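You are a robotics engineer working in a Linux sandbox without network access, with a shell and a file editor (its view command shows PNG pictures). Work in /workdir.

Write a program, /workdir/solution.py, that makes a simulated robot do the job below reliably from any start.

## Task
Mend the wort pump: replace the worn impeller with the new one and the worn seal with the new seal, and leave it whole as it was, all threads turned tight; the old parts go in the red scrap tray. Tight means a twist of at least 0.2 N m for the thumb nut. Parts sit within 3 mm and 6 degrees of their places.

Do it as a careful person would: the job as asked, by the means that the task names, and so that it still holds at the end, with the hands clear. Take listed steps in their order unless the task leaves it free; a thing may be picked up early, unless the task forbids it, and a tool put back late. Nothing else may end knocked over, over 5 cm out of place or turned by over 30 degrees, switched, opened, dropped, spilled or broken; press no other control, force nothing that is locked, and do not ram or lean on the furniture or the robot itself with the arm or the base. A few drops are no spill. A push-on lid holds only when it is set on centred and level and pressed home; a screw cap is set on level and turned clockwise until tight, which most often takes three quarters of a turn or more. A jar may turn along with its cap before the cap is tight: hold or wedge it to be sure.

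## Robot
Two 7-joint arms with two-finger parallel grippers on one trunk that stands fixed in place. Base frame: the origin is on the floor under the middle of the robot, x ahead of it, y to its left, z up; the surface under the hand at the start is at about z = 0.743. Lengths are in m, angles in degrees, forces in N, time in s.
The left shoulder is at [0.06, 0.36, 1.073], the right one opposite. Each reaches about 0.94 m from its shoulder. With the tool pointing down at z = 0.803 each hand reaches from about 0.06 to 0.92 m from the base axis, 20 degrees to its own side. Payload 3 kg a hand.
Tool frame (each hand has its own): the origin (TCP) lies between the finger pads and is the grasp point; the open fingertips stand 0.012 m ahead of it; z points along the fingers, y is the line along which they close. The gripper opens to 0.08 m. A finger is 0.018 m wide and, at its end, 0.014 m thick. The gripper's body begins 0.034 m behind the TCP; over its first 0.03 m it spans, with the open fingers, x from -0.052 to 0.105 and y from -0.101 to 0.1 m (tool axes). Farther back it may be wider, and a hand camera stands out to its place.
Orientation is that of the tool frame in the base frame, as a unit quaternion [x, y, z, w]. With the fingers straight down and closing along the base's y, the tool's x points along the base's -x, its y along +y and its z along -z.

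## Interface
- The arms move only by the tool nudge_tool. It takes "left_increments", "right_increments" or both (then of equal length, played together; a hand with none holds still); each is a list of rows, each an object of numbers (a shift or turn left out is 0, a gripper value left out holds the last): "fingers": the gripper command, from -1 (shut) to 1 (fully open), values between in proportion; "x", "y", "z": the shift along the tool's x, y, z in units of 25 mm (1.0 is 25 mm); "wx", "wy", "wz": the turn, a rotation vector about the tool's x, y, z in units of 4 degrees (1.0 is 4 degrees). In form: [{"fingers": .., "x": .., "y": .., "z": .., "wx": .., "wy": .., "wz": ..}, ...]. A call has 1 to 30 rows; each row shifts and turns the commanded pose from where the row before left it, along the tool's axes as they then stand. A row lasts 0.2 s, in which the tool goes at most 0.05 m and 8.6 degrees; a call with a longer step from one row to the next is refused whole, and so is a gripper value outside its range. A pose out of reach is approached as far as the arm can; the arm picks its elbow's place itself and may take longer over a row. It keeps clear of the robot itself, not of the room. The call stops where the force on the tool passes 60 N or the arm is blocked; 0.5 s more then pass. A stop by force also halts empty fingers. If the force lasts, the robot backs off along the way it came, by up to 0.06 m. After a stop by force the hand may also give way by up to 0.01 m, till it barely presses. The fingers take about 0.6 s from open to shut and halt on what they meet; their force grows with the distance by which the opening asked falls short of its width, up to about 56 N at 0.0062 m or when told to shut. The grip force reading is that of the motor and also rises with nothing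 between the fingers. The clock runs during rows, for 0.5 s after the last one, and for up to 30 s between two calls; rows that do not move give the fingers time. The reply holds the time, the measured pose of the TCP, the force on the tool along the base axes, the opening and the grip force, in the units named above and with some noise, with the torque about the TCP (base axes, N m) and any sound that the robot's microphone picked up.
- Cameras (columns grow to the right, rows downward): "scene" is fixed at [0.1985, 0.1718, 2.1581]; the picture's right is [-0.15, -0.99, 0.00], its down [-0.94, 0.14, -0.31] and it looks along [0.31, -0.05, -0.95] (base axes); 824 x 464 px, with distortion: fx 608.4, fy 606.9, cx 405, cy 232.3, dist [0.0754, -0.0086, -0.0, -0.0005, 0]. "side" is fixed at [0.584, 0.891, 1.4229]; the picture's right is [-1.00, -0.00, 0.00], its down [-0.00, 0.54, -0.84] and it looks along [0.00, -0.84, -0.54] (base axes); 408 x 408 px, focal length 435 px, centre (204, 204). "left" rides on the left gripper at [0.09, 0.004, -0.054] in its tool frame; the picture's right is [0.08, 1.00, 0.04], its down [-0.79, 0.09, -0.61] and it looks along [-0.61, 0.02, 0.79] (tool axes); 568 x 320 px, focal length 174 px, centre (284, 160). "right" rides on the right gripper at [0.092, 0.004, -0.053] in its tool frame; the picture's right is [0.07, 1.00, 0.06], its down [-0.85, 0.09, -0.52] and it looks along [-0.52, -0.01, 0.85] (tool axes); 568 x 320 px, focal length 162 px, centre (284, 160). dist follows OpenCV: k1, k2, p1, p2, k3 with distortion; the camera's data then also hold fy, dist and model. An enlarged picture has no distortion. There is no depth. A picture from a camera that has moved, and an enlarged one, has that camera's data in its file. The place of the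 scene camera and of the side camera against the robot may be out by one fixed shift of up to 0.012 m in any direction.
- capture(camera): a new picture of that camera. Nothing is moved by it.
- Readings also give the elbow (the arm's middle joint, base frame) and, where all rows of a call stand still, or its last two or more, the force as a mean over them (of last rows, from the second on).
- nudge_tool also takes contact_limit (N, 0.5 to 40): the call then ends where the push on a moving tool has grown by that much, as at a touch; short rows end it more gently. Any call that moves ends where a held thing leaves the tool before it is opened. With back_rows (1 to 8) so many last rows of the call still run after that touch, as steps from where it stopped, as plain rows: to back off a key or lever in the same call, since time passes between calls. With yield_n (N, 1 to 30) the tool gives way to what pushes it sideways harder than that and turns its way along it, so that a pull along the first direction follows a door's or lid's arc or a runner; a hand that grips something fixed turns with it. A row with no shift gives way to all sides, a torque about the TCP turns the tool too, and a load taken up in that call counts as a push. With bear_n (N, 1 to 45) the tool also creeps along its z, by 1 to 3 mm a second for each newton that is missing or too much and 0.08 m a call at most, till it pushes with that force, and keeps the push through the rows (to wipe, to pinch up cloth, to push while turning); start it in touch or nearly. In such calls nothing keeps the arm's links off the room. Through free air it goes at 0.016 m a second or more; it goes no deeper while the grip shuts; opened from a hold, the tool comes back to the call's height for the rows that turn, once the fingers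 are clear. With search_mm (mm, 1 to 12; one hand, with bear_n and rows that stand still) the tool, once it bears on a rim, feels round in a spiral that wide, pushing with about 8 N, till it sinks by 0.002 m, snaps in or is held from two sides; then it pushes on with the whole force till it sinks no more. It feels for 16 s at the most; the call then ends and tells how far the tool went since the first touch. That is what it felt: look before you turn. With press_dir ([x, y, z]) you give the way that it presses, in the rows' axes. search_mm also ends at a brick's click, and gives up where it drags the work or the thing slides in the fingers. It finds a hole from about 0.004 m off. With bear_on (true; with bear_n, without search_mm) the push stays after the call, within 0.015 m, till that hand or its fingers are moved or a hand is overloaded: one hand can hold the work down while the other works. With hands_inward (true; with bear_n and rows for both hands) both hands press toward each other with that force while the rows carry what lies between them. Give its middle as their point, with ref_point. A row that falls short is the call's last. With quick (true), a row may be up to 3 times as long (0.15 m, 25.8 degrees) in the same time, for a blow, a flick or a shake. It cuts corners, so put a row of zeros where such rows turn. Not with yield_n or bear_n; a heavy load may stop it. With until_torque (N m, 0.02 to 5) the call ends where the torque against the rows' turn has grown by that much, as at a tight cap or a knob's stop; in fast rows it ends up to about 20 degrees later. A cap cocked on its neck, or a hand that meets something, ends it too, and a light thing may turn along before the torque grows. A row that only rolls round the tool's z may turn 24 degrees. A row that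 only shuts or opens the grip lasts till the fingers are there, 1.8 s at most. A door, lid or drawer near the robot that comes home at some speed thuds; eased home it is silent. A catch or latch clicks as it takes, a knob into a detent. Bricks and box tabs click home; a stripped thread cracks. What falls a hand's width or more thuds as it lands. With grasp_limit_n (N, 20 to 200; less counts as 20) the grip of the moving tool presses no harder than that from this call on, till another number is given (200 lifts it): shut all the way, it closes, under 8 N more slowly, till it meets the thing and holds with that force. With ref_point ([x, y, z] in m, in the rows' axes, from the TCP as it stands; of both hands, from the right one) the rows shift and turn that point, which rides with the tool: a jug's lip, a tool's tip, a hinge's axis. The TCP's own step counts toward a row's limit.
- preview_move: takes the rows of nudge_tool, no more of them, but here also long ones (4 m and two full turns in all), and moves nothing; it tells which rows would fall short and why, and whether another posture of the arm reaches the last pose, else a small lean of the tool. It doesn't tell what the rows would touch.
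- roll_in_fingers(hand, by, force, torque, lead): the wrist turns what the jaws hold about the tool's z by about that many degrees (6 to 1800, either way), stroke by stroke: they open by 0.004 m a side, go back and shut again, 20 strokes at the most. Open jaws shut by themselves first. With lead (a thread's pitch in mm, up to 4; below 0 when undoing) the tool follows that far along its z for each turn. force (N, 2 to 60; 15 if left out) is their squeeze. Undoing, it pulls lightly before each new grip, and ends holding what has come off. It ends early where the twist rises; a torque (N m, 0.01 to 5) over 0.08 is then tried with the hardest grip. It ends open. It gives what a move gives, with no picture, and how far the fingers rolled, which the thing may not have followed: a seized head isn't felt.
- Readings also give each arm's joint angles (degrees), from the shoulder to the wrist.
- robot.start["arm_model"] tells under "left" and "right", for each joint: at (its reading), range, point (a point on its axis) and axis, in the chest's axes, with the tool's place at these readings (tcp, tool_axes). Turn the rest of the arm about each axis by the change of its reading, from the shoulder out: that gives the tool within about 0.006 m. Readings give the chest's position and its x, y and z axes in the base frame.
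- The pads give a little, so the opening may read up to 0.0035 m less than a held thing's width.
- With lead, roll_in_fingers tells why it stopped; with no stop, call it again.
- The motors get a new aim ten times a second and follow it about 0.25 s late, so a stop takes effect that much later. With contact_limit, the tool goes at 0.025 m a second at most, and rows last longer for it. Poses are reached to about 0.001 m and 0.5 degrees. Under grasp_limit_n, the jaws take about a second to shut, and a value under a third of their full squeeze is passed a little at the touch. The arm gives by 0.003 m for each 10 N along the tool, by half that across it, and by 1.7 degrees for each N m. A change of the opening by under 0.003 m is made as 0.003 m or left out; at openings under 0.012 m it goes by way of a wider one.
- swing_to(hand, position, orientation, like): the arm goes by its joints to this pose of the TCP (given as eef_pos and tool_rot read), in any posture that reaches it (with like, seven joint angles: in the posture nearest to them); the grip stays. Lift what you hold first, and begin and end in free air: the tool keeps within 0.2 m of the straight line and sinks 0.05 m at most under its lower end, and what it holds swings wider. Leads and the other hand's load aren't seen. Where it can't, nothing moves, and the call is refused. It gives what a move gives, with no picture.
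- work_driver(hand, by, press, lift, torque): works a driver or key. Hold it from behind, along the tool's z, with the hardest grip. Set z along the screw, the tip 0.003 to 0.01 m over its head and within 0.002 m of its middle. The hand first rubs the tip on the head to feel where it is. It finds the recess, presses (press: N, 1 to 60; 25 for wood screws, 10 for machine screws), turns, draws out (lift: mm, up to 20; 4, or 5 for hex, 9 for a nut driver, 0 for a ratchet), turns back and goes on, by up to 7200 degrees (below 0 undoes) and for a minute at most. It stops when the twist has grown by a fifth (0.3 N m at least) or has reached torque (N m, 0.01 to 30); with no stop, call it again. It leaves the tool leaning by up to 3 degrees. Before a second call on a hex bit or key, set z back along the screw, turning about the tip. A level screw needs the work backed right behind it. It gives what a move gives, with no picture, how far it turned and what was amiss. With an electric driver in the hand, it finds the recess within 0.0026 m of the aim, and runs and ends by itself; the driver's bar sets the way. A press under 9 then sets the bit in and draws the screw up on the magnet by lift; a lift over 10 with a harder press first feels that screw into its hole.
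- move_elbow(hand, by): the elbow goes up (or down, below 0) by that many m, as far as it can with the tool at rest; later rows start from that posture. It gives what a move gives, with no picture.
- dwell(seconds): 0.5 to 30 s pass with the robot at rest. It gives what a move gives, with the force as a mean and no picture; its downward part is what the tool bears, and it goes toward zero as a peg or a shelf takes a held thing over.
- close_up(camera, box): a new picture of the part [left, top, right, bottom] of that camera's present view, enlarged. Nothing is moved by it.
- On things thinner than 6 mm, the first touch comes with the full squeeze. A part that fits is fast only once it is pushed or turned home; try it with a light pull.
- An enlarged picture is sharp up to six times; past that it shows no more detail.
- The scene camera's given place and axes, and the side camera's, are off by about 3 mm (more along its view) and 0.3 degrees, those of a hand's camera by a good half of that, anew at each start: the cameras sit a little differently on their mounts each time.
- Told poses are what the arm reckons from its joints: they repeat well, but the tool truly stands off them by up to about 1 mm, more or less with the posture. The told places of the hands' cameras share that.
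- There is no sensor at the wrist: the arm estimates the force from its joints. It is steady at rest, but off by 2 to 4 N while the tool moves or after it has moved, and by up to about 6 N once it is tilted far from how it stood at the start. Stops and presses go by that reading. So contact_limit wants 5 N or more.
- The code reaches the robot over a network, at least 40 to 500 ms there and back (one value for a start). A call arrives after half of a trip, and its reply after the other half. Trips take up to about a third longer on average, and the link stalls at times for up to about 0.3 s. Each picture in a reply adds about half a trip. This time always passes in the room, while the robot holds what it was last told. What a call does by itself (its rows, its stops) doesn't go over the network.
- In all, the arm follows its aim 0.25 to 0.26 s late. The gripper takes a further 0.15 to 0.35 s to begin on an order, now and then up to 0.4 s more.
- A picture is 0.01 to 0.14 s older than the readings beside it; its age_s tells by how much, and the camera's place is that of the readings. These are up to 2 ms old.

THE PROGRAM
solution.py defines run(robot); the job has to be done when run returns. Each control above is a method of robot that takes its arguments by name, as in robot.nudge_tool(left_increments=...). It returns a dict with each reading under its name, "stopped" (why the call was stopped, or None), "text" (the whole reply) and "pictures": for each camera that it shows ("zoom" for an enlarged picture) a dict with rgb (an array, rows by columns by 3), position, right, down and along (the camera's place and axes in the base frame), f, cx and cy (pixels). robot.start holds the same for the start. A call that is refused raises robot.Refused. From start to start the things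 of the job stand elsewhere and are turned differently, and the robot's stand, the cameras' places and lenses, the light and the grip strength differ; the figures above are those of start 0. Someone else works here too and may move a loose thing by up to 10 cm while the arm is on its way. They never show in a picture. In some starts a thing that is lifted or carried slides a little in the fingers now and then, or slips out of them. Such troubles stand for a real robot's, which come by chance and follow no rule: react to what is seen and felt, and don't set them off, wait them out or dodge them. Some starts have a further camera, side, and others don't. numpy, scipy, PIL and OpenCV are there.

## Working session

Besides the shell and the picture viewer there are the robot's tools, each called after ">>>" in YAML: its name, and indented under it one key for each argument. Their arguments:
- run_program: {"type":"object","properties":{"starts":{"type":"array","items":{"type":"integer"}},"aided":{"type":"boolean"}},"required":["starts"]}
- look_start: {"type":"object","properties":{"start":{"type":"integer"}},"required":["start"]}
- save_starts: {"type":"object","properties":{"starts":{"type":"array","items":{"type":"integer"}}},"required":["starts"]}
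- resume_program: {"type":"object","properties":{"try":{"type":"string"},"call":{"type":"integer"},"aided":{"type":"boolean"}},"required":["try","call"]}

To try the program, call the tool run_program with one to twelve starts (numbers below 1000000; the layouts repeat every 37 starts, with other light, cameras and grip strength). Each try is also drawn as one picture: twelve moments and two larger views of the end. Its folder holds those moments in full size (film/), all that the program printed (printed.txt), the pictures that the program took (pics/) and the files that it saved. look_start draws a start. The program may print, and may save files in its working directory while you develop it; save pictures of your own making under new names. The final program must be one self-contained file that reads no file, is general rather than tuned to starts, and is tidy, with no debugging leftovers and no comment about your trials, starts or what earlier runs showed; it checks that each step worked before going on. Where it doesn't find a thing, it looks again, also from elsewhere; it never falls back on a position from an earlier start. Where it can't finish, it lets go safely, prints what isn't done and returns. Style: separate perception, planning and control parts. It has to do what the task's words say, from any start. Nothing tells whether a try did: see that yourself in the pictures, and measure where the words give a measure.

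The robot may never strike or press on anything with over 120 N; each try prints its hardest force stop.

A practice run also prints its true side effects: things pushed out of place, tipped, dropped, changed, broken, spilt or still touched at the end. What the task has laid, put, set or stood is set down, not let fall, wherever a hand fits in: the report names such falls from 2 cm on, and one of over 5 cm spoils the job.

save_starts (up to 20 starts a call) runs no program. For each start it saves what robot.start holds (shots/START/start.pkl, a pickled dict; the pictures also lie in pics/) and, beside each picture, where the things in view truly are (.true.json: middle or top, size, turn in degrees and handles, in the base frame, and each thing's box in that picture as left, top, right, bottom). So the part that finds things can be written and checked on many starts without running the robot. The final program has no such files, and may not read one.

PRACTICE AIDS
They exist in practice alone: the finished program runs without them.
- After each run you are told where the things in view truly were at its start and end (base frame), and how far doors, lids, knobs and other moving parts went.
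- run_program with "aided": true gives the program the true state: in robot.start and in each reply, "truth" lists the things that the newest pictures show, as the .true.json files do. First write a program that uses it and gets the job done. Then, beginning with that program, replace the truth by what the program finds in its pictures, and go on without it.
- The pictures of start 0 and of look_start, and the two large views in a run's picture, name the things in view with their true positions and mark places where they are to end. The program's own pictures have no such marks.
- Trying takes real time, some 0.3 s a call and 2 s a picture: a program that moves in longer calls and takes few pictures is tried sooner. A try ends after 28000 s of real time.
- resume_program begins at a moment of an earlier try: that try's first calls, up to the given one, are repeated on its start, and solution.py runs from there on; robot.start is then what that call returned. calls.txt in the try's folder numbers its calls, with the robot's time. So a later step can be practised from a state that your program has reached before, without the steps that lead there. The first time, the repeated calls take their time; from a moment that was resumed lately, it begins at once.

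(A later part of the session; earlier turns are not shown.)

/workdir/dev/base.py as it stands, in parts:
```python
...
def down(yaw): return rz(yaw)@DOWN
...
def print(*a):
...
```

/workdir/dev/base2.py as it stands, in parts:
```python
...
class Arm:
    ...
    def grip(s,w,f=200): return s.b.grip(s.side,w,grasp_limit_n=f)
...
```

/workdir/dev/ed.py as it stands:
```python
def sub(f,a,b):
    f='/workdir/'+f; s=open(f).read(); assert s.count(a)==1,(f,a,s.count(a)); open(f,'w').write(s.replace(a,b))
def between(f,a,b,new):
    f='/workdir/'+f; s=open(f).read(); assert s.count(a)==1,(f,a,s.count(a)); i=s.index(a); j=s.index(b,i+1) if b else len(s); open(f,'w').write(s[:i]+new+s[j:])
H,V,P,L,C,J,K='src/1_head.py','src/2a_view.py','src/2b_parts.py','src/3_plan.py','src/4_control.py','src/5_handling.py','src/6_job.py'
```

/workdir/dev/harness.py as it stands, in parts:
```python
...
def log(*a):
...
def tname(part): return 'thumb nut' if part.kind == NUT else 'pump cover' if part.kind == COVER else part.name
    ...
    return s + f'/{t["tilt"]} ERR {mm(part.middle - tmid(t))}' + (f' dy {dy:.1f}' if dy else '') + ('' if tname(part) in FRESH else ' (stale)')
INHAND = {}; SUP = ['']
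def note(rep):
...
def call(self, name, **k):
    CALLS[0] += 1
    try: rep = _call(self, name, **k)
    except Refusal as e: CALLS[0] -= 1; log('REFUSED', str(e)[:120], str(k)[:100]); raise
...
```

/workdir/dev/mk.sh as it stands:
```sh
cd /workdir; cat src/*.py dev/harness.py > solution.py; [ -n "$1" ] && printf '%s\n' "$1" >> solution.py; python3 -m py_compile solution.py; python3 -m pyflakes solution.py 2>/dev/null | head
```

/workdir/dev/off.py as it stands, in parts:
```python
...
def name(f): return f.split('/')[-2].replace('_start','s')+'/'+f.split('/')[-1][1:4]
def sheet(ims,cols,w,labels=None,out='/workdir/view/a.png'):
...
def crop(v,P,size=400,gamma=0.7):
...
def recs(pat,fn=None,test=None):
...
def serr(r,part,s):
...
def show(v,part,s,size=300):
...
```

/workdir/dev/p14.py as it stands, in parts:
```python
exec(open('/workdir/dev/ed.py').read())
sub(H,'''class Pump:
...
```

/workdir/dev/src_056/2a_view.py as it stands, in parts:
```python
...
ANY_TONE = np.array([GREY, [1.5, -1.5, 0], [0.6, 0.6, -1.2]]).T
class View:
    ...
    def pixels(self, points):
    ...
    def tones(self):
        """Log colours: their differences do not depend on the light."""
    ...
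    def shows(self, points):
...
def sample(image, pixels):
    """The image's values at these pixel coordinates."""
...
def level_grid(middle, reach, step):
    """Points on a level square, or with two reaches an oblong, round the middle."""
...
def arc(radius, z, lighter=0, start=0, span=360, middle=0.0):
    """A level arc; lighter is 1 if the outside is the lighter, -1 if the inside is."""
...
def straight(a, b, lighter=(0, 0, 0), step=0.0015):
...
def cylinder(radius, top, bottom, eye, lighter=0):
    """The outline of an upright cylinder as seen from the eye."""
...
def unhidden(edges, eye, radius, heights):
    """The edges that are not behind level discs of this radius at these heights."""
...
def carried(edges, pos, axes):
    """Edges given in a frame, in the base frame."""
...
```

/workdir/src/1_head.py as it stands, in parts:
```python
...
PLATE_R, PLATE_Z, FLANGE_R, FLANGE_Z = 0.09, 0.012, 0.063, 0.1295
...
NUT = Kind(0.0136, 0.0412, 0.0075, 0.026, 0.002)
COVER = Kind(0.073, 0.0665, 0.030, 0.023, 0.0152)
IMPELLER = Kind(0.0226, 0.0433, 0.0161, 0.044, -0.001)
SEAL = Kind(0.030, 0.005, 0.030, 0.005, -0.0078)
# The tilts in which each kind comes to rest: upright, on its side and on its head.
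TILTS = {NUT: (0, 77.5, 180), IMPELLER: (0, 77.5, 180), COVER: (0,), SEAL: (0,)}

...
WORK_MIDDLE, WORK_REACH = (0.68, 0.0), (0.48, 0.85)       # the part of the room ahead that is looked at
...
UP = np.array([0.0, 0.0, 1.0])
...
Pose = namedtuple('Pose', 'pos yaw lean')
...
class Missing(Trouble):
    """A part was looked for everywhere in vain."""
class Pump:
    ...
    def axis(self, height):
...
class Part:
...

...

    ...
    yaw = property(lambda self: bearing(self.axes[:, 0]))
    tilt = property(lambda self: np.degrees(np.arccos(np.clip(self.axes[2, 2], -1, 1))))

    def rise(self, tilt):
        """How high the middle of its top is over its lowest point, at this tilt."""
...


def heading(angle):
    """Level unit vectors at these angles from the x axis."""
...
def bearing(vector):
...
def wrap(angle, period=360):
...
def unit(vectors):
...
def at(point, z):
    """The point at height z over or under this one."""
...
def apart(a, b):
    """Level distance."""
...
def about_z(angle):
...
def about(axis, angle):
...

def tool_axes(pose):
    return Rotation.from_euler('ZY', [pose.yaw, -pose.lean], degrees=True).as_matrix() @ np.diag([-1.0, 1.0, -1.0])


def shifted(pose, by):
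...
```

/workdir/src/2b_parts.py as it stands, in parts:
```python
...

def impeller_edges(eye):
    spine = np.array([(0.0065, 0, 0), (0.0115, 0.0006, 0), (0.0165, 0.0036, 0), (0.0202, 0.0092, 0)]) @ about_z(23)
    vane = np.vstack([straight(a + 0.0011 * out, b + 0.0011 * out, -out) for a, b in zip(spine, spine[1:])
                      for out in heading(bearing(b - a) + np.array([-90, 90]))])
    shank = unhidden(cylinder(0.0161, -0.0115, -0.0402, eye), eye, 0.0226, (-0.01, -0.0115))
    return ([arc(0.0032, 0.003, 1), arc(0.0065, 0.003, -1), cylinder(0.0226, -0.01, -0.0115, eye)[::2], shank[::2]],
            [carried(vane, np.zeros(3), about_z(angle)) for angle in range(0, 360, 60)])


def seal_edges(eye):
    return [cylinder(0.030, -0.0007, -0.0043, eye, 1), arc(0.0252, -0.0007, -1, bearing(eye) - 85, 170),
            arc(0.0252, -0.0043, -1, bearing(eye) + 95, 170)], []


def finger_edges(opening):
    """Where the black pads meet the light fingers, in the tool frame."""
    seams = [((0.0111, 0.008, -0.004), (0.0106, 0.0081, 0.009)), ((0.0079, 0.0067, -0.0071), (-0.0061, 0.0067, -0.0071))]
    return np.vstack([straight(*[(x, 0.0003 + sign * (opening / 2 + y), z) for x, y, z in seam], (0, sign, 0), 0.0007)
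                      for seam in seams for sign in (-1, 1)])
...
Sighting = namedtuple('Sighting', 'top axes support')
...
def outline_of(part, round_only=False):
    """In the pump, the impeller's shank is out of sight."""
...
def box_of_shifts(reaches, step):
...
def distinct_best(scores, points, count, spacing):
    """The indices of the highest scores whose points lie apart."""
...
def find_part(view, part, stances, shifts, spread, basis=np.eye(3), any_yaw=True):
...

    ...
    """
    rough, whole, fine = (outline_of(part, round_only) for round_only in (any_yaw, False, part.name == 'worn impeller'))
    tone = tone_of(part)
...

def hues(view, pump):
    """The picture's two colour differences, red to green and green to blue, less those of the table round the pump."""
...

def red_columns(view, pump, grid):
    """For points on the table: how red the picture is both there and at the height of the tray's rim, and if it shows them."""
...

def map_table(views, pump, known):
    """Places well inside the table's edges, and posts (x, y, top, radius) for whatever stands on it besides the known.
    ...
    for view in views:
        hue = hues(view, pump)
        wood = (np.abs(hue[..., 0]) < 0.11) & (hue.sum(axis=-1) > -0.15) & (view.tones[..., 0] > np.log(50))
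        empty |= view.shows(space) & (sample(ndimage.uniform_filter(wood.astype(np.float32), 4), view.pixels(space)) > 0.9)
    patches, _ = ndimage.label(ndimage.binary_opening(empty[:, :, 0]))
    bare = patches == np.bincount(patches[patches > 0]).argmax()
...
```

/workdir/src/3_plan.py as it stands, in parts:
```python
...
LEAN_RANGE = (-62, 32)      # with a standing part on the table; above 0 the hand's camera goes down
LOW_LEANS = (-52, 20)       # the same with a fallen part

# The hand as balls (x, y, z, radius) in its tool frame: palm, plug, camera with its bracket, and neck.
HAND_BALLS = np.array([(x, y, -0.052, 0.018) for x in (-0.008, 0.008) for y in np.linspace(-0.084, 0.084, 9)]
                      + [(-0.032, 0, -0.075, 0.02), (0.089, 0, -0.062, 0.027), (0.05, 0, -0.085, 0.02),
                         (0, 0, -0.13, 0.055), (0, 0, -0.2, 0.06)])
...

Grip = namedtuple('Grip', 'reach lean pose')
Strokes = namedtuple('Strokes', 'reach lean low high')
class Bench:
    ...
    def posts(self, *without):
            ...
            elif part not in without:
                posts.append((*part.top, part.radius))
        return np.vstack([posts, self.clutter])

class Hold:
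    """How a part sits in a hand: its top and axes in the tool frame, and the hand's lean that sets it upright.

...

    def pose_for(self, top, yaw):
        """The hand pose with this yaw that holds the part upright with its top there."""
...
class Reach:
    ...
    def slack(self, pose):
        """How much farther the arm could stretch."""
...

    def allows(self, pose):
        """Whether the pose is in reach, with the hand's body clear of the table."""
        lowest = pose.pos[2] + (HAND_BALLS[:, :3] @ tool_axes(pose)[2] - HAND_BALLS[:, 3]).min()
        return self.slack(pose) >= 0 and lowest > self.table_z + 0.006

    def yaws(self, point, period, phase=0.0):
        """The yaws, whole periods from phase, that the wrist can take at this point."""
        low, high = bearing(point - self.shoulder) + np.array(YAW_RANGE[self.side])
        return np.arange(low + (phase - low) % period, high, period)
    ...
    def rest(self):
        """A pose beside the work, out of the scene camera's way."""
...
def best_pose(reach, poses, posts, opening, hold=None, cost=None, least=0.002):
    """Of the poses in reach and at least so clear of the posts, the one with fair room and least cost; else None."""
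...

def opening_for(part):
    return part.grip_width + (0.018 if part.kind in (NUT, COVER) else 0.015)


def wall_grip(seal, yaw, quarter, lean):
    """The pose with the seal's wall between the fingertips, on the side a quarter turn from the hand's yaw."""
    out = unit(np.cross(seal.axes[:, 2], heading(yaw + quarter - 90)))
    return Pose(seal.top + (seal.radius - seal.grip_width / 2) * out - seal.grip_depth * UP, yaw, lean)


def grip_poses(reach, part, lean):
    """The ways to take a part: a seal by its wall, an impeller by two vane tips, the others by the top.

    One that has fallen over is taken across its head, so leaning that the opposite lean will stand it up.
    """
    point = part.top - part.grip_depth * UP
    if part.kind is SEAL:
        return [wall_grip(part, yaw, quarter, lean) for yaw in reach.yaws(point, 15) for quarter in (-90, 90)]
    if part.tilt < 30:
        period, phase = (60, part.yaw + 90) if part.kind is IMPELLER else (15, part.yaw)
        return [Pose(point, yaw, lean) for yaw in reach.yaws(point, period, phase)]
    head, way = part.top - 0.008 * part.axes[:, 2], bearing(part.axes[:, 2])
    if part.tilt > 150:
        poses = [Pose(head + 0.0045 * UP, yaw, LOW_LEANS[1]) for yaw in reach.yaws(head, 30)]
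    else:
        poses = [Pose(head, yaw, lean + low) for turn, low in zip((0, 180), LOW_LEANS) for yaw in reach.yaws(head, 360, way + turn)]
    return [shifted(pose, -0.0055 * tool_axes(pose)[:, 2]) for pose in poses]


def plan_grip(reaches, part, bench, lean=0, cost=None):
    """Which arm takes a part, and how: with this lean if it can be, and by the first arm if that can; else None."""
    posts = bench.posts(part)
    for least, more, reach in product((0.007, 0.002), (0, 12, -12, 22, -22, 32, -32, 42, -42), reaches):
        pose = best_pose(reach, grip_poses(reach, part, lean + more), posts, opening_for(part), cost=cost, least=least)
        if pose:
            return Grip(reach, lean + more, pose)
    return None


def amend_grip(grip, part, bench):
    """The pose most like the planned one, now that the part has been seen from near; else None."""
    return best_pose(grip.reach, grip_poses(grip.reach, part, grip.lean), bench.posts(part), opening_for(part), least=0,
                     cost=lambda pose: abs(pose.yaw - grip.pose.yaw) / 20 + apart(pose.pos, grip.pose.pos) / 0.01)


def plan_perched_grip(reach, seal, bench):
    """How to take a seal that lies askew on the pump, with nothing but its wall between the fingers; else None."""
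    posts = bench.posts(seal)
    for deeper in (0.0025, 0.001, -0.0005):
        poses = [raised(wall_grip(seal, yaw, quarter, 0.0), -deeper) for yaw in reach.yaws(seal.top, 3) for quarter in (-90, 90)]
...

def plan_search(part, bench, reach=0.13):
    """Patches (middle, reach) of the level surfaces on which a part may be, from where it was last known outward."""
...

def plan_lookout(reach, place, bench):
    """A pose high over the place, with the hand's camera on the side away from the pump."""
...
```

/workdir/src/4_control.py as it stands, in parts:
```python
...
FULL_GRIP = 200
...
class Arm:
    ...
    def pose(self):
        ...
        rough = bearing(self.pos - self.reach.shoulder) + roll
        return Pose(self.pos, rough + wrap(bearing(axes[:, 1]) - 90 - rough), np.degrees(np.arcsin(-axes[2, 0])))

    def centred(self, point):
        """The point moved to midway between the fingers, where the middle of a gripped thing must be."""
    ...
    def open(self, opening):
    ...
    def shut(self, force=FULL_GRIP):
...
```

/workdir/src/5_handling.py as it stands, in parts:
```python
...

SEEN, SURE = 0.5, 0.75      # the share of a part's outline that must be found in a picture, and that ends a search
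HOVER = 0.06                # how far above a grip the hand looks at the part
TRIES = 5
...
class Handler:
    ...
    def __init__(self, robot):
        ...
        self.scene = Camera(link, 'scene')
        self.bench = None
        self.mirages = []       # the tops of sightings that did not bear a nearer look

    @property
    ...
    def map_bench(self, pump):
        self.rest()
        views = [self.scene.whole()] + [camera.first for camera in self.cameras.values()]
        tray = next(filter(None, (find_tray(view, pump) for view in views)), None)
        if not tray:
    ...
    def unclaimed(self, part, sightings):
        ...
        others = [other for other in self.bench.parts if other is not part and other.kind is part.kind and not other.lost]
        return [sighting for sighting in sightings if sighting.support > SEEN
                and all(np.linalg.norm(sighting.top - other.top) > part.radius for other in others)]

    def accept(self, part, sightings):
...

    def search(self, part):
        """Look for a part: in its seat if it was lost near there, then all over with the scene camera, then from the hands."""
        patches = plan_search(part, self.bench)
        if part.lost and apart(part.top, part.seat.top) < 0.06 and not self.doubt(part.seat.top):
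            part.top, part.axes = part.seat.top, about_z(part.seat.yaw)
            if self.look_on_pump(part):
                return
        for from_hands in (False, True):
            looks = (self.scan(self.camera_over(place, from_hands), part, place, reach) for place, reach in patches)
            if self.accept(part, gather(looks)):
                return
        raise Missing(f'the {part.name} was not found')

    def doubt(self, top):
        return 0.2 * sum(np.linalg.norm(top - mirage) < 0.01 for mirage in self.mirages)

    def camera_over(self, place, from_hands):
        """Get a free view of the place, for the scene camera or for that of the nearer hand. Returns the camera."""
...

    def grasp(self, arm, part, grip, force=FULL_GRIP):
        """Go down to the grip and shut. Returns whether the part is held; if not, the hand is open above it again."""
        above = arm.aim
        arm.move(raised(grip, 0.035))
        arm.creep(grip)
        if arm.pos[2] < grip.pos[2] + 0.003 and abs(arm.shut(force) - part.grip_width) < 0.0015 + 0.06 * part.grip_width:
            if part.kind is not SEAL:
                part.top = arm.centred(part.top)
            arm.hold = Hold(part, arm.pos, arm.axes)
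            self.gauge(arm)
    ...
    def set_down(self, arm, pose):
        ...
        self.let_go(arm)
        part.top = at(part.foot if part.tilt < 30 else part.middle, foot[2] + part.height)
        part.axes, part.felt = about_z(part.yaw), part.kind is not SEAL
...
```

View /workdir/view/a.png

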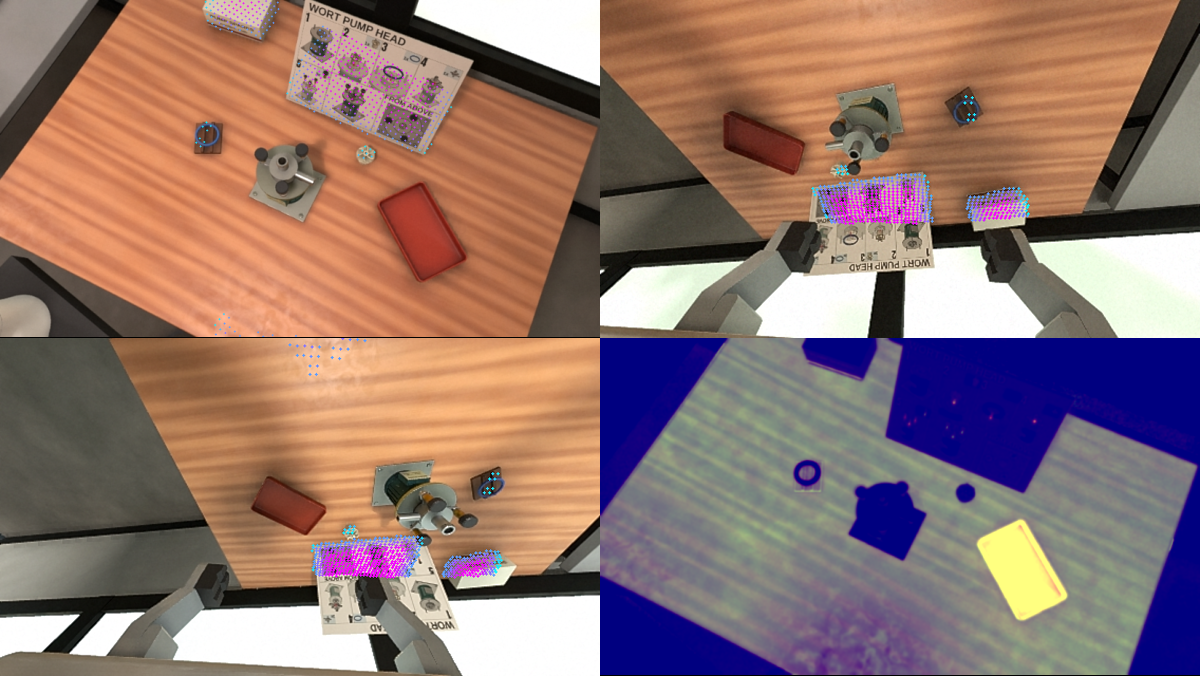

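```bash
cd /workdir && cat > dev/t63.py <<'E'
exec(open('/workdir/dev/off.py').read())
seen={}
for r in recs('0[3-5]*',['map_table'],lambda r:r['call']>20 and r['run'].split('start')[1] not in seen): seen[r['run'].split('start')[1]]=r
for s,r in sorted(seen.items(),key=lambda e:int(e[0])):
    views,pump,known=r['args']; spots,posts=map_table(views,pump,known)
    ij=np.round((posts[:,:2]-posts[:,:2].min(0))/0.015).astype(int); m=np.zeros(ij.max(0)+1,bool); m[ij[:,0],ij[:,1]]=1
    lab,n=ndimage.label(m); l=lab[ij[:,0],ij[:,1]]; v=views[0]; hs=hues(v,pump).sum(-1); out=[]
    for k in range(1,n+1):
        P=posts[l==k,:3].copy(); top=P[:,2].max()-pump.foot[2]; P[:,2]=pump.foot[2]; h=sample(hs,v.pixels(P))
        out.append('%d@%.2f,%.2f h%.2f %.2f'%(len(P),*P.mean(0)[:2],top,h.min())+('' if v.shows(P).any() else '*'))
    print(s,' | '.join(out))
E
python3 dev/t63.py
```

```text
0 31@0.36,0.65 h0.25 -0.43 | 4@0.78,0.37 h0.07 -0.73 | 6@0.80,0.33 h0.06 -0.78 | 4@0.82,0.37 h0.06 -0.83 | 528@1.03,-0.07 h0.28 -0.49 | 108@1.06,0.51 h0.28 -0.34
1 6@0.26,0.16 h0.11 -0.19 | 625@0.96,0.09 h0.28 -0.90 | 106@1.01,0.57 h0.25 -0.37 | 21@1.06,0.71 h0.11 0.01* | 8@1.09,0.52 h0.13 -0.36*
2 8@0.36,-0.20 h0.16 0.02* | 4@0.70,0.42 h0.06 -0.51 | 6@0.75,0.43 h0.05 -0.94 | 639@0.99,0.24 h0.28 -0.81 | 135@0.99,0.64 h0.28 -0.41
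3 4@0.61,0.40 h0.07 -0.27 | 4@0.72,0.51 h0.05 -0.18 | 480@1.00,0.15 h0.29 -0.54 | 91@0.95,0.73 h0.20 -0.33
4 41@0.39,-0.13 h0.23 -0.22 | 4@0.70,0.12 h0.07 -0.36 | 4@0.84,0.19 h0.06 -0.22 | 323@1.07,-0.19 h0.28 -0.64 | 19@1.13,0.35 h0.20 -0.28
7 4@0.70,0.48 h0.07 -0.41 | 30@0.81,0.52 h0.09 -1.18 | 49@0.88,0.79 h0.25 -0.51 | 412@1.02,0.22 h0.28 -0.79
13 63@0.26,-0.15 h0.26 -0.28 | 7@0.44,0.08 h0.10 -0.58 | 28@0.82,0.23 h0.09 -1.14 | 171@0.95,0.53 h0.29 -0.66 | 535@0.98,-0.16 h0.29 -0.84
14 6@0.33,-0.08 h0.13 -0.17 | 18@0.36,0.02 h0.16 -0.26 | 4@0.40,0.22 h0.16 -0.07* | 65@0.47,0.39 h0.26 -0.03* | 7@0.73,0.14 h0.06 -0.41 | 4@0.79,0.15 h0.07 -1.13 | 4@0.82,0.18 h0.06 -0.53 | 561@0.97,-0.36 h0.28 -0.71 | 4@0.85,0.15 h0.05 -0.66 | 91@1.08,0.23 h0.23 -0.52
16 11@0.28,-0.03 h0.16 -0.18 | 587@0.99,-0.08 h0.28 -0.57 | 153@1.02,0.52 h0.26 -0.35
17 100@0.37,-0.06 h0.26 -0.40 | 4@0.37,0.10 h0.11 -0.19 | 11@0.81,0.32 h0.09 -0.59 | 8@0.87,0.21 h0.06 -1.28 | 424@1.01,-0.26 h0.28 -0.86 | 75@1.11,0.36 h0.28 -0.69
18 4@0.24,0.46 h0.16 -0.40 | 6@0.48,0.47 h0.07 -0.32 | 495@1.00,0.23 h0.28 -0.63 | 102@0.95,0.67 h0.18 -0.40 | 4@1.11,-0.30 h0.13 -0.02*
19 8@0.39,-0.09 h0.16 -0.31 | 21@0.41,0.01 h0.17 -0.23 | 10@0.43,0.09 h0.13 -0.25 | 28@0.74,0.34 h0.07 -1.62 | 394@1.04,0.07 h0.29 -1.12 | 123@1.01,0.52 h0.26 -0.86
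20 8@0.47,0.18 h0.13 -0.31 | 548@1.01,0.02 h0.28 -0.63 | 162@1.07,0.56 h0.28 -0.41
22 6@0.33,0.07 h0.10 -0.20 | 10@0.33,0.31 h0.16 -0.08* | 6@0.63,0.31 h0.09 -0.51 | 14@0.73,0.23 h0.09 -1.28 | 543@1.01,0.05 h0.28 -0.85 | 144@1.03,0.56 h0.28 -0.61
23 28@0.70,0.31 h0.07 -1.67 | 1@0.70,0.19 h0.06 -0.74 | 2@0.72,0.20 h0.05 -0.83 | 522@1.03,-0.05 h0.28 -1.42 | 134@1.04,0.46 h0.28 -1.00
24 6@0.67,0.22 h0.07 -0.39 | 14@0.87,0.29 h0.05 -0.78 | 307@1.07,0.13 h0.29 -0.70 | 122@1.07,0.56 h0.29 -0.51
25 24@0.81,0.49 h0.09 -1.28 | 136@0.97,0.72 h0.22 -0.56 | 386@1.05,0.12 h0.28 -0.86 | 3@0.90,0.39 h0.05 -0.43
27 96@0.36,-0.16 h0.27 -0.24 | 4@0.64,0.33 h0.05 -0.32 | 4@0.69,0.34 h0.05 -1.10 | 8@0.88,-0.04 h0.07 -0.45 | 427@1.02,0.06 h0.29 -0.71 | 138@1.02,0.50 h0.29 -0.55
31 4@0.30,0.06 h0.09 -0.18 | 33@0.33,-0.07 h0.23 -0.29 | 6@0.33,-0.16 h0.16 -0.19 | 2@0.66,0.34 h0.05 -0.93 | 364@1.04,0.06 h0.28 -0.68 | 108@1.00,0.57 h0.28 -0.50 | 4@0.93,0.33 h0.07 -0.38
```

```bash
cd /workdir && cp -r src dev/src_057 && cat > dev/p15.py <<'E'
exec(open('/workdir/dev/ed.py').read())
sub(P,'''def map_table(views, pump, known):''','''def wood_mask(view, pump):
    """Where the picture shows the table: by its hue, or by fading into that without an edge, as glare does."""
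    hue, light = hues(view, pump), view.tones[..., 0] > np.log(50)
    warmth = hue.sum(axis=-1)
    plain = light & (np.abs(hue[..., 0]) < 0.11) & (warmth > -0.15)
    even = light & (warmth > -0.45) & (ndimage.gaussian_gradient_magnitude(warmth, 1.5) < 0.025)
    regions, _ = ndimage.label(ndimage.binary_erosion(even, iterations=2, border_value=1))
    return plain | (regions == np.bincount(regions[plain & (regions > 0)], minlength=2)[1:].argmax() + 1)


def map_table(views, pump, known):''')
sub(P,'''        hue = hues(view, pump)
        wood = (np.abs(hue[..., 0]) < 0.11) & (hue.sum(axis=-1) > -0.15) & (view.tones[..., 0] > np.log(50))
        empty |= view.shows(space) & (sample(ndimage.uniform_filter(wood.astype(np.float32), 4), view.pixels(space)) > 0.9)
''','''        wood = ndimage.uniform_filter(wood_mask(view, pump).astype(np.float32), 4)
        empty |= view.shows(space) & (sample(wood, view.pixels(space)) > 0.9)
''')
E
python3 dev/p15.py && python3 dev/t63.py | sed 's/ -\?[01]\.[0-9][0-9]\*\? *|/ |/g; s/ -\?[01]\.[0-9][0-9]\*\?$//'
```

```text
0 31@0.36,0.65 h0.25 | 4@0.78,0.37 h0.07 | 6@0.80,0.33 h0.06 | 4@0.82,0.37 h0.06 | 528@1.03,-0.07 h0.28 | 28@1.05,0.56 h0.11
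1 625@0.96,0.09 h0.28 | 17@0.93,0.53 h0.03 | 44@1.05,0.61 h0.20 | 4@1.02,0.52 h0.05 | 21@1.06,0.71 h0.11 | 8@1.09,0.52 h0.13
2 8@0.36,-0.20 h0.16 | 4@0.70,0.42 h0.06 | 6@0.75,0.43 h0.05 | 639@0.99,0.24 h0.28 | 135@0.99,0.64 h0.28
3 4@0.61,0.40 h0.07 | 4@0.72,0.51 h0.05 | 480@1.00,0.15 h0.29 | 8@0.93,0.66 h0.03 | 51@0.97,0.76 h0.16
4 4@0.37,-0.12 h0.06 | 4@0.70,0.12 h0.07 | 4@0.84,0.19 h0.06 | 323@1.07,-0.19 h0.28 | 19@1.13,0.35 h0.20
7 4@0.70,0.48 h0.07 | 30@0.81,0.52 h0.09 | 49@0.88,0.79 h0.25 | 412@1.02,0.22 h0.28
13 7@0.44,0.08 h0.10 | 28@0.82,0.23 h0.09 | 171@0.95,0.53 h0.29 | 528@0.98,-0.16 h0.29
14 70@0.45,0.35 h0.28 | 7@0.73,0.14 h0.06 | 4@0.79,0.15 h0.07 | 4@0.82,0.18 h0.06 | 561@0.97,-0.36 h0.28 | 4@0.85,0.15 h0.05 | 91@1.08,0.23 h0.23
16 51@0.55,-0.58 h0.25 | 73@0.84,-0.57 h0.28 | 297@1.00,-0.07 h0.28 | 15@0.93,0.41 h0.03 | 13@0.97,0.04 h0.06 | 7@0.98,-0.25 h0.05 | 37@1.04,0.52 h0.13 | 18@1.09,0.68 h0.17
17 11@0.81,0.32 h0.09 | 8@0.87,0.21 h0.06 | 422@1.01,-0.26 h0.28 | 75@1.11,0.36 h0.28
18 4@0.24,0.46 h0.16 | 6@0.48,0.47 h0.07 | 495@1.00,0.23 h0.28 | 102@0.95,0.67 h0.18 | 4@1.11,-0.30 h0.13
19 28@0.74,0.34 h0.07 | 394@1.04,0.07 h0.29 | 123@1.01,0.52 h0.26
20 8@0.47,0.18 h0.13 | 284@1.01,-0.04 h0.28 | 37@1.03,0.23 h0.12 | 20@1.00,0.16 h0.07 | 162@1.07,0.56 h0.28 | 12@1.09,0.10 h0.05
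22 4@0.33,0.28 h0.11 | 6@0.63,0.31 h0.09 | 14@0.73,0.23 h0.09 | 543@1.01,0.05 h0.28 | 144@1.03,0.56 h0.28
23 4@0.34,0.07 h0.09 | 28@0.70,0.31 h0.07 | 1@0.70,0.19 h0.06 | 2@0.72,0.20 h0.05 | 522@1.03,-0.05 h0.28 | 149@1.06,0.46 h0.28 | 4@1.05,-0.56 h0.13
24 6@0.67,0.22 h0.07 | 14@0.87,0.29 h0.05 | 307@1.07,0.13 h0.29 | 122@1.07,0.56 h0.29
25 24@0.81,0.49 h0.09 | 136@0.97,0.72 h0.22 | 386@1.05,0.12 h0.28 | 3@0.90,0.39 h0.05
27 69@0.35,-0.18 h0.26 | 4@0.64,0.33 h0.05 | 4@0.69,0.34 h0.05 | 8@0.88,-0.04 h0.07 | 427@1.02,0.06 h0.29 | 138@1.02,0.50 h0.29
31 4@0.33,-0.17 h0.16 | 2@0.66,0.34 h0.05 | 364@1.04,0.06 h0.28 | 108@1.00,0.57 h0.28 | 4@0.93,0.33 h0.07
```

```bash
cd /workdir && cp dev/src_057/*.py src/ && cat > dev/t64.py <<'E'
exec(open('/workdir/dev/off.py').read())
ims=[];labs=[]
for r in recs('057_start25',['find_resting'],lambda r:r['call']==448 and r['args'][2]==180):
    v,part,tilt,place,reach=r['args']; t=r['truth']['worn impeller'][0]; c=np.array(t['centre']); print(t,[round(s.support,2) for s in r['out']],part.scale)
    s=Sighting(c-part.height/2*UP,about(heading(0.),180),0)
    P=carried(outline_of(part)((v.place-s.top)@s.axes),s.top,s.axes)[:,0]
    ims+= [crop(v,P,400), crop(v,P[[np.argmin(v.pixels(P)[:,0]),np.argmax(v.pixels(P)[:,0]),np.argmin(v.pixels(P)[:,1]),np.argmax(v.pixels(P)[:,1])]],400)]
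for r in recs('057_start2',['find_resting'],lambda r:r['call']==322 and r['args'][2]==77.5):
    v,part,tilt,place,reach=r['args']; ims.append(show(v,part,r['out'][0],400))
for run,lo,hi,tl in (('057_start25',275,303,180),('057_start2',295,319,77.5)):
  for r in recs(run,['find_resting'],lambda r:lo<r['call']<hi and r['args'][2]==tl):
    v,part,tilt,place,reach=r['args']
    for s in r['out']:
        e,t=serr(r,part,s)
        if np.linalg.norm(e)<8: ims.append(show(v,part,s,400)); print(r['id'],s.support,v.rgb.shape); break
sheet(ims[:6],3,400)
E
python3 dev/t64.py
```

```text
{'name': 'worn impeller', 'centre': [0.531, 0.202, 0.773], 'size': [0.048, 0.048, 0.046], 'yaw': -130.0, 'tilt': 180, 'foot_top_z': [0.75, 0.796]} [np.float64(0.41), np.float64(0.22)] 1.0641399416909614
057s25/279 0.5467293350880303 (460, 824, 3)
057s2/301 0.6166942003326971 (460, 824, 3)
```

View /workdir/view/a.png

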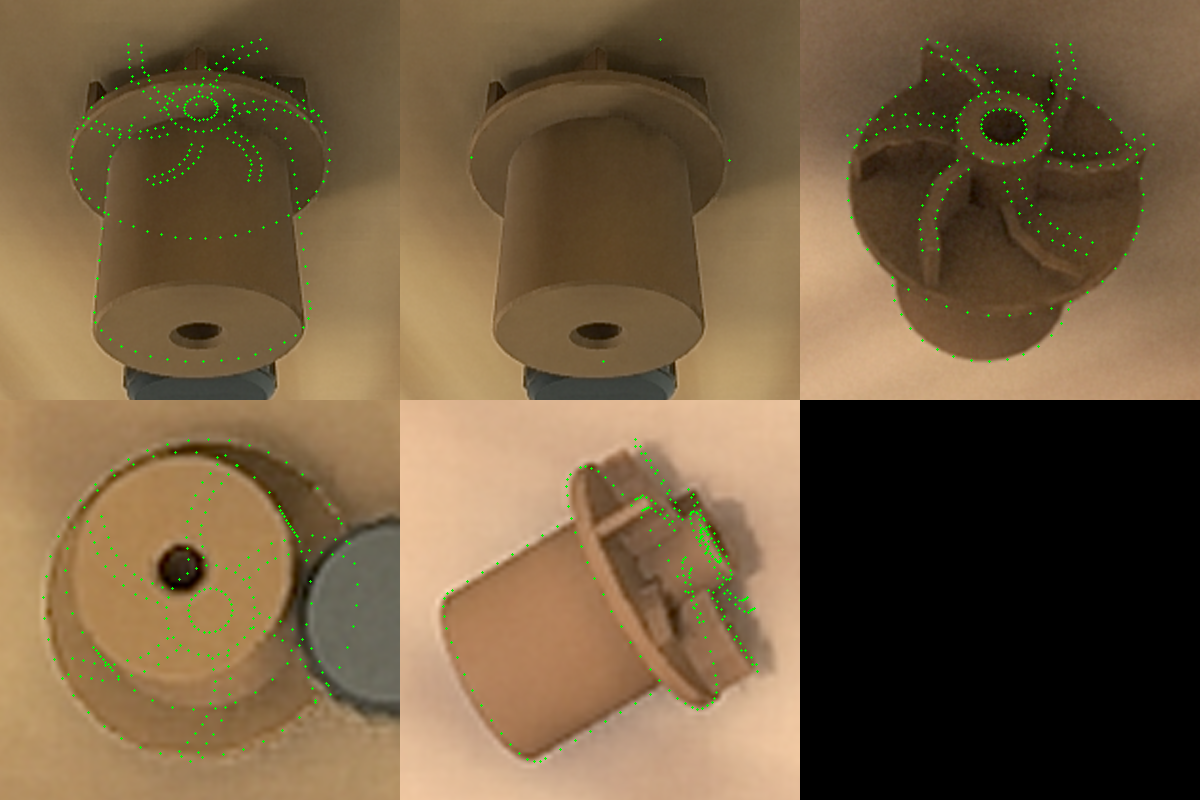

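```bash
cd /workdir && cat > dev/p15.py <<'E'
exec(open('/workdir/dev/ed.py').read())
# ---- model
sub(H,'''TILTS = {NUT: (0, 77.5, 180), IMPELLER: (0, 77.5, 180), COVER: (0,), SEAL: (0,)}''','''LYING = 77.5
TILTS = {NUT: (0, LYING, 180), IMPELLER: (0, LYING, 180), COVER: (0,), SEAL: (0,)}''')
sub(H,'''    tilt = property(lambda self: np.degrees(np.arccos(np.clip(self.axes[2, 2], -1, 1))))
''','''    tilt = property(lambda self: tilt_of(self.axes))
    worn = property(lambda self: self.name.startswith('worn'))
    fallen = property(lambda self: self.kind is not SEAL and self.tilt > 45)
''')
sub(H,'''def tool_axes(pose):''','''def tilt_of(axes):
    return np.degrees(np.arccos(np.clip(axes[2, 2], -1, 1)))


def lean_of(tool):
    return np.degrees(np.arcsin(-tool[2, 0]))


def tool_axes(pose):''')
sub(C,"np.degrees(np.arcsin(-axes[2, 0])))","lean_of(axes))")
# ---- outlines
between(P,'def impeller_edges(eye):','def seal_edges','''def impeller_edges(eye):
    """From above it shows its hub and vanes, from the side its disc and shank, and from below its foot."""
    elevation, toward = unit(eye)[2], bearing(eye)
    disc = cylinder(0.0226, -0.01, -0.0115, eye)
    shank = unhidden(cylinder(0.0161, -0.0115, -0.0433, eye), eye, 0.0226, (-0.01, -0.0115))
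    if elevation < -0.4:
        disc = unhidden(disc, eye, 0.0161, np.linspace(-0.012, -0.0433, 8))
        return [arc(0.0036, -0.0433, 1), arc(0.0161, -0.0433, 0, toward - 80, 160)[::2], disc[::2], shank[::2]], []
    if elevation < 0.4:
        return [arc(0.0226, z, 0, toward - 85, 170)[::2] for z in (-0.0095, -0.0115)] + [shank], []
    spine = np.array([(0.0065, 0, 0), (0.0115, 0.0006, 0), (0.0165, 0.0036, 0), (0.0202, 0.0092, 0)]) @ about_z(23)
    vane = np.vstack([straight(a + 0.0011 * out, b + 0.0011 * out, -out) for a, b in zip(spine, spine[1:])
                      for out in heading(bearing(b - a) + np.array([-90, 90]))])
    return ([arc(0.0032, 0.003, 1), arc(0.0065, 0.003, -1), disc[::2], shank[::2]],
            [carried(vane, np.zeros(3), about_z(angle)) for angle in range(0, 360, 60)])


''')
sub(P,"part.name == 'worn impeller'))","part.worn))")
between(P,'def hues(view, pump):','def red_columns','''def table_round(pump):
    return level_grid(pump.foot - [0.1, 0, 0], (0.18, 0.45), 0.01)


def hues(view, pump):
    """The picture's two colour differences, red to green and green to blue, less those of the table round the pump."""
    tones = cv2.GaussianBlur(view.tones, (0, 0), 0.7)
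    hue, table = tones[..., :2] - tones[..., 1:], table_round(pump)
    return hue - np.median(sample(hue, view.pixels(table))[view.shows(table)], axis=0)


def find_changes(before, view, z, step=0.004):
    """Places at this height where a fixed camera's picture has changed over about a part's width, the most changed first."""
    grid = level_grid(at(WORK_MIDDLE, z), WORK_REACH, step)
    change = view.tones - before.tones
    change = np.linalg.norm((change - np.median(change, axis=(0, 1))) @ ANY_TONE, axis=-1).astype(np.float32)
    share = ndimage.gaussian_filter(1.0 * (sample(change, view.pixels(grid)) * view.shows(grid) > 0.15), 0.01 / step)
    peaks = (share > 0.25) & (share == ndimage.maximum_filter(share, 7))
    return grid[peaks][distinct_best(share[peaks], grid[peaks], 20, 0.025)]


''')
# ---- planning
sub(L,'''LOW_LEANS = (-52, 20)       # the same with a fallen part
''','''LOW_LEANS = (-52, 20)       # the same with a flat or fallen one
GRIP_LEANS = (0, 12, -12, 20, -22, 32, -32, 42, -42, -52)
''')
sub(L,"Grip = namedtuple('Grip', 'reach lean pose')","Grip = namedtuple('Grip', 'reach pose')")
sub(L,'''                posts.append((*part.top, part.radius))
''','''                posts += [(*end + radius * np.sin(np.radians(part.tilt)) * UP, radius)
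                          for end, radius in ((part.top, part.radius), (part.foot, part.foot_radius))]
''')
between(L,'''    """How a part sits in a hand''','    def pose_for','''    """How a part sits in a hand: its top and axes in the tool frame, and the hand's lean for setting it down.

    That is upright if the hand can lean so far, else on its side. Fallen scrap, and what is held by its ends, stays as it is.
    """

    def __init__(self, part, pos, tool, seen=None):
        self.part, self.top, self.axes = part, (part.top - pos) @ tool, tool.T @ part.axes
        self.seen = seen        # the top and axes as the hand's camera sees them
        lean = wrap(np.degrees(np.arctan2(-self.axes[0, 2], -self.axes[2, 2])) + 60) - 60
        if part.fallen and (part.worn or abs(self.axes[1, 2]) > 0.7):
            self.lean = lean_of(tool)
        elif part.fallen and not LEAN_RANGE[0] - 8 < lean < LEAN_RANGE[1] + 8:
            self.lean = np.clip(lean - np.sign(lean) * LYING, *LOW_LEANS)
        else:
            self.lean = np.clip(lean, *(LOW_LEANS if part.kind is SEAL else LEAN_RANGE)) * (abs(lean) > 1.5)
        set_down = tool_axes(Pose(pos, 0.0, self.lean)) @ self.axes
        self.turn = bearing(set_down[:, 0])      # the part's yaw less the hand's
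        self.tilt = tilt_of(set_down)
        self.depth = part.rise(self.tilt)

''')
between(L,'    def allows(self, pose):','    def yaws(','''    def allows(self, pose):
        """Whether the pose is in reach, with the hand's body clear of the table and of the other arm's shoulder."""
        tool = tool_axes(pose)
        lowest = pose.pos[2] + (HAND_BALLS[:, :3] @ tool[2] - HAND_BALLS[:, 3]).min()
        return (self.slack(pose) >= 0 and lowest > self.table_z + 0.006
                and apart(pose.pos - 0.3 * tool[:, 2], self.shoulder * [1, -1, 1]) > 0.23)

''')
between(L,'def opening_for(part):','def wall_grip','''def opening_for(part):
    return max(part.grip_width, part.fallen * part.height) + (0.018 if part.kind in (NUT, COVER) else 0.015)


def width_in(grip, part):
    """How wide the part is between the fingers in this grip."""
    if part.tilt > 150:
        return 2 * part.foot_radius
    return part.height if part.fallen and abs(tool_axes(grip)[:, 1] @ part.axes[:, 2]) > 0.7 else part.grip_width


''')
between(L,'def grip_poses(','def plan_perched_grip','''def grip_poses(reach, part, lean):
    """The ways to take a part: a seal by its wall, an impeller by two vane tips or aslant by its disc, the others by the top.

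    One that lies on its side is taken across its head or by its ends, and one that stands on its head by its foot.
    """
    point = part.top - part.grip_depth * UP
    if part.kind is SEAL:
        return [wall_grip(part, yaw, quarter, lean) for yaw in reach.yaws(point, 15) for quarter in (-90, 90)]
    if not part.fallen:
        if part.kind is IMPELLER and (part.fitted or not lean):
            return [Pose(point, yaw, lean) for yaw in reach.yaws(point, 60, part.yaw + 90)]
        return [Pose(point - 0.005 * (part.kind is IMPELLER) * UP, yaw, lean) for yaw in reach.yaws(point, 15, part.yaw)]
    head, way = part.top - 0.008 * part.axes[:, 2], bearing(part.axes[:, 2])
    holds = [(part.foot - 0.008 * UP, 15, 0)] if part.tilt > 150 else [(head, 180, way), (at(part.middle, head[2]), 180, way + 90)]
    poses = [Pose(point, yaw, lean) for point, period, phase in holds for yaw in reach.yaws(point, period, phase)]
    return [shifted(pose, -0.0055 * tool_axes(pose)[:, 2]) for pose in poses]


def plan_grip(reaches, part, bench, lean=0, cost=None):
    """Which arm takes a part, and how; else None.

    If it can be: so that a fallen part can be turned up, with room to spare, with this lean and by the first arm.
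    """
    posts, tilts = bench.posts(part), [part.tilt - 65] * int(part.fallen) + [np.inf]
    for tilt, least, more, reach in product(tilts, (0.007, 0.002), GRIP_LEANS, reaches):
        poses = [pose for pose in grip_poses(reach, part, lean + more) if Hold(part, pose.pos, tool_axes(pose)).tilt < tilt]
        pose = best_pose(reach, poses, posts, opening_for(part), cost=cost, least=least)
        if pose:
            return Grip(reach, pose)
    return None


def amend_grip(grip, part, bench):
    """The pose most like the planned one, now that the part has been seen from near; else None."""
    return best_pose(grip.reach, grip_poses(grip.reach, part, grip.pose.lean), bench.posts(part), opening_for(part), least=0,
                     cost=lambda pose: abs(pose.yaw - grip.pose.yaw) / 20 + apart(pose.pos, grip.pose.pos) / 0.01)


''')
between(L,'def plan_search(','def plan_lookout','''def plan_search(part, bench, changes, reach=0.13):
    """Patches (middle, reach) of the level surfaces on which a part may be, from where it was last known outward.

    Returns those at changes in the picture that no other part accounts for, and those that cover the whole table.
    """
    others = [other for other in bench.parts if other is not part and not other.lost]
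    likely = [(at(place, bench.table_z), 0.04) for place in changes
              if all(apart(place, other.middle) > other.radius - 0.008 for other in others)]
    middles = at(part.top, bench.table_z) + box_of_shifts((0.55, 0.8, 0), 2 * reach)
    every = [(middle, reach + 0.01) for middle in middles if np.abs(bench.spots - middle).max(axis=1).min() < reach + 0.11]
    if part.lost and apart(part.top, bench.pump.foot) < reach:
        every += [(part.seat.top - part.height * UP, 0.01), (bench.pump.axis(FLANGE_Z), FLANGE_R)]
    return [sorted(patches, key=lambda patch: np.linalg.norm(patch[0] - part.foot)) for patches in (likely, every)]


''')
# ---- handling
sub(J,'''SEEN, SURE = 0.5, 0.75      # the share of a part's outline that must be found in a picture, and that ends a search
''','''# The share of a part's outline that must show: where the part is expected, anywhere else, and to need no further look.
SEEN, FOUND, SURE = 0.5, 0.65, 0.75
''')
sub(J,'''        self.bench = None
''','''        self.bench = None
        self.overview = None    # the scene camera's view of the table as it was at first
''')
sub(J,'''        views = [self.scene.whole()] + [camera.first for camera in self.cameras.values()]
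''','''        self.overview = self.scene.whole()
        views = [self.overview] + [view for camera in self.cameras.values() for view in (camera.first, camera.whole())
                                   if view.shows(table_round(pump)).mean() > 0.2]
''')
sub(J,'''        return [sighting for sighting in sightings if sighting.support > SEEN
                and all(np.linalg.norm(sighting.top - other.top) > part.radius for other in others)]
''','''        return [seen for seen in sightings if seen.support > SEEN
                and all(apart(seen.top - part.height / 2 * seen.axes[:, 2], other.middle) > part.radius for other in others)]
''')
between(J,'    def search(self, part):','    def doubt(','''    def search(self, part):
        """Look for a part: in its seat if it was lost near there, where the scene has changed, all over, and from the hands."""
        last = part.top, part.axes
        if part.lost and apart(part.top, part.seat.top) < 0.06 and not self.doubt(part.seat.top):
            part.top, part.axes = part.seat.top, about_z(part.seat.yaw)
            if self.look_on_pump(part):
                return
        part.top, part.axes = last
        self.rest()
        likely, every = plan_search(part, self.bench, find_changes(self.overview, self.scene.whole(), self.bench.table_z + 0.025))
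        for patches, from_hands, least in ((likely, False, SEEN), (every, False, FOUND), (every, True, FOUND)):
            looks = (self.scan(self.camera_over(place, from_hands), part, place, reach) for place, reach in patches)
            if self.accept(part, [sighting for sighting in gather(looks) if sighting.support > least]):
                return
        raise Missing(f'the {part.name} was not found')

''')
sub(J,'''        if arm.pos[2] < grip.pos[2] + 0.003 and abs(arm.shut(force) - part.grip_width) < 0.0015 + 0.06 * part.grip_width:
            if part.kind is not SEAL:
                part.top = arm.centred(part.top)
''','''        if arm.pos[2] < grip.pos[2] + 0.003 and abs(arm.shut() - width) < 0.0015 + 0.06 * width:
            if part.kind is not SEAL:
                part.top = part.top + arm.centred(part.middle) - part.middle
''')
sub(J,"def grasp(self, arm, part, grip, force=FULL_GRIP):","def grasp(self, arm, part, grip):")
sub(J,"        above = arm.aim\n","        above, width = arm.aim, width_in(grip, part)\n")
sub(J,"part.foot if part.tilt < 30 else part.middle","part.middle if part.fallen else part.foot")
# ---- harness
sub('dev/harness.py','''    CALLS[0] += 1
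''','''    if CALLS[0] - (RESUME[1] if RESUME else 0) > CAP[0] or time.time() - T0 > 60 * CAP[1]: log('TROUBLE cap reached'); raise Missing('cap reached')
    CALLS[0] += 1
''')
sub('dev/harness.py','''INHAND = {}; SUP''','''T0 = time.time(); CAP = [1600, 45]
INHAND = {}; SUP''')
E
python3 dev/p15.py && sh dev/mk.sh && cat > dev/t65.py <<'E'
exec(open('/workdir/dev/off.py').read())
from multiprocessing import Pool
def one(run):
    out=[]
    for r in recs(run,['find_resting','find_held'],lambda r:'impeller' in (r['name'] or '') and r['call']<700):
        v,part=r['args'][:2]; ts=r['truth'].get(tname(part))
        if not ts or not r['out']: continue
        t=ts[0]
        if r['fn']=='find_resting' and (np.abs(np.array(t['centre'])-r['args'][3])[:2].max()>r['args'][4] or abs(t['tilt']-r['args'][2])>20): continue
        new=globals()[r['fn']](*r['args'])
        key=(r['fn'],part.name,v.cam=='scene',part.fitted,int(round(t['tilt']/80)))
        if sum(o[0]==key for o in out)<3: out.append((key,r['out'][0].support,new[0].support,np.linalg.norm(serr(r,part,r['out'][0])[0]),np.linalg.norm(serr(r,part,new[0])[0])))
    return out
with Pool(8) as p: R=sum(p.map(one,[os.path.basename(x) for x in glob.glob('/workdir/runs/057*')]),[])
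for k in sorted(set(r[0] for r in R)):
    A=np.array([r[1:] for r in R if r[0]==k]); print(k,len(A),'sup old/new mean',A[:,:2].mean(0).round(2),'min',A[:,:2].min(0).round(2),'err max',A[:,2:].max(0).round(1))
E
nproc; time python3 dev/t65.py
```

```text
2
('find_held', 'new impeller', False, False, 0) 8 sup old/new mean [0.68 0.67] min [0.58 0.54] err max [3.5 6.8]
('find_held', 'worn impeller', False, False, 0) 11 sup old/new mean [0.55 0.67] min [0.42 0.54] err max [9.6 7.7]
('find_held', 'worn impeller', False, False, 1) 1 sup old/new mean [0.99 0.99] min [0.99 0.99] err max [1.5 1.5]
('find_held', 'worn impeller', False, True, 0) 9 sup old/new mean [0.48 0.65] min [0.37 0.41] err max [11.  13.8]
('find_resting', 'new impeller', False, False, 0) 9 sup old/new mean [0.82 0.8 ] min [0.32 0.33] err max [170.  291.3]
('find_resting', 'new impeller', True, False, 0) 11 sup old/new mean [0.97 0.96] min [0.92 0.92] err max [2.6 2.5]
('find_resting', 'worn impeller', False, False, 0) 11 sup old/new mean [0.89 0.79] min [0.84 0.7 ] err max [3.2 3.2]
('find_resting', 'worn impeller', False, False, 1) 1 sup old/new mean [0.87 0.77] min [0.87 0.77] err max [1.6 1.6]
('find_resting', 'worn impeller', False, False, 2) 1 sup old/new mean [0.41 0.38] min [0.41 0.38] err max [3.1 0.8]
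('find_resting', 'worn impeller', False, True, 0) 10 sup old/new mean [0.74 0.74] min [0.55 0.55] err max [6.4 6.4]
('find_resting', 'worn impeller', True, False, 1) 1 sup old/new mean [0.62 0.83] min [0.62 0.83] err max [1.6 1.2]
('find_resting', 'worn impeller', True, False, 2) 3 sup old/new mean [0.54 0.84] min [0.54 0.83] err max [1.  1.2]
real	0m43.207s
user	1m8.987s
sys	0m3.438s
```

```bash
cd /workdir && cat > dev/t64.py <<'E'
exec(open('/workdir/dev/off.py').read())
ims=[];labs=[]
for run,fn,call,tl in (('057_start25','find_resting',448,180),('057_start2','find_resting',283,0),('057_start2','find_resting',322,77.5),('057_start2','find_held',293,None),('057_start27','find_resting',318,0),('057_start27','find_held',288,None)):
  for r in recs(run,[fn],lambda r:r['call']==call and (tl is None or r['args'][2]==tl)):
    v,part=r['args'][:2]; s=globals()[fn](*r['args'])[0]; ims.append(show(v,part,s,400)); labs.append('%.2f %s el %.2f'%(s.support,serr(r,part,s)[0],unit((v.place-s.top)@s.axes)[2]))
sheet(ims[:6],3,400,labs)
E
python3 dev/t64.py
```

```text
(no output)
```

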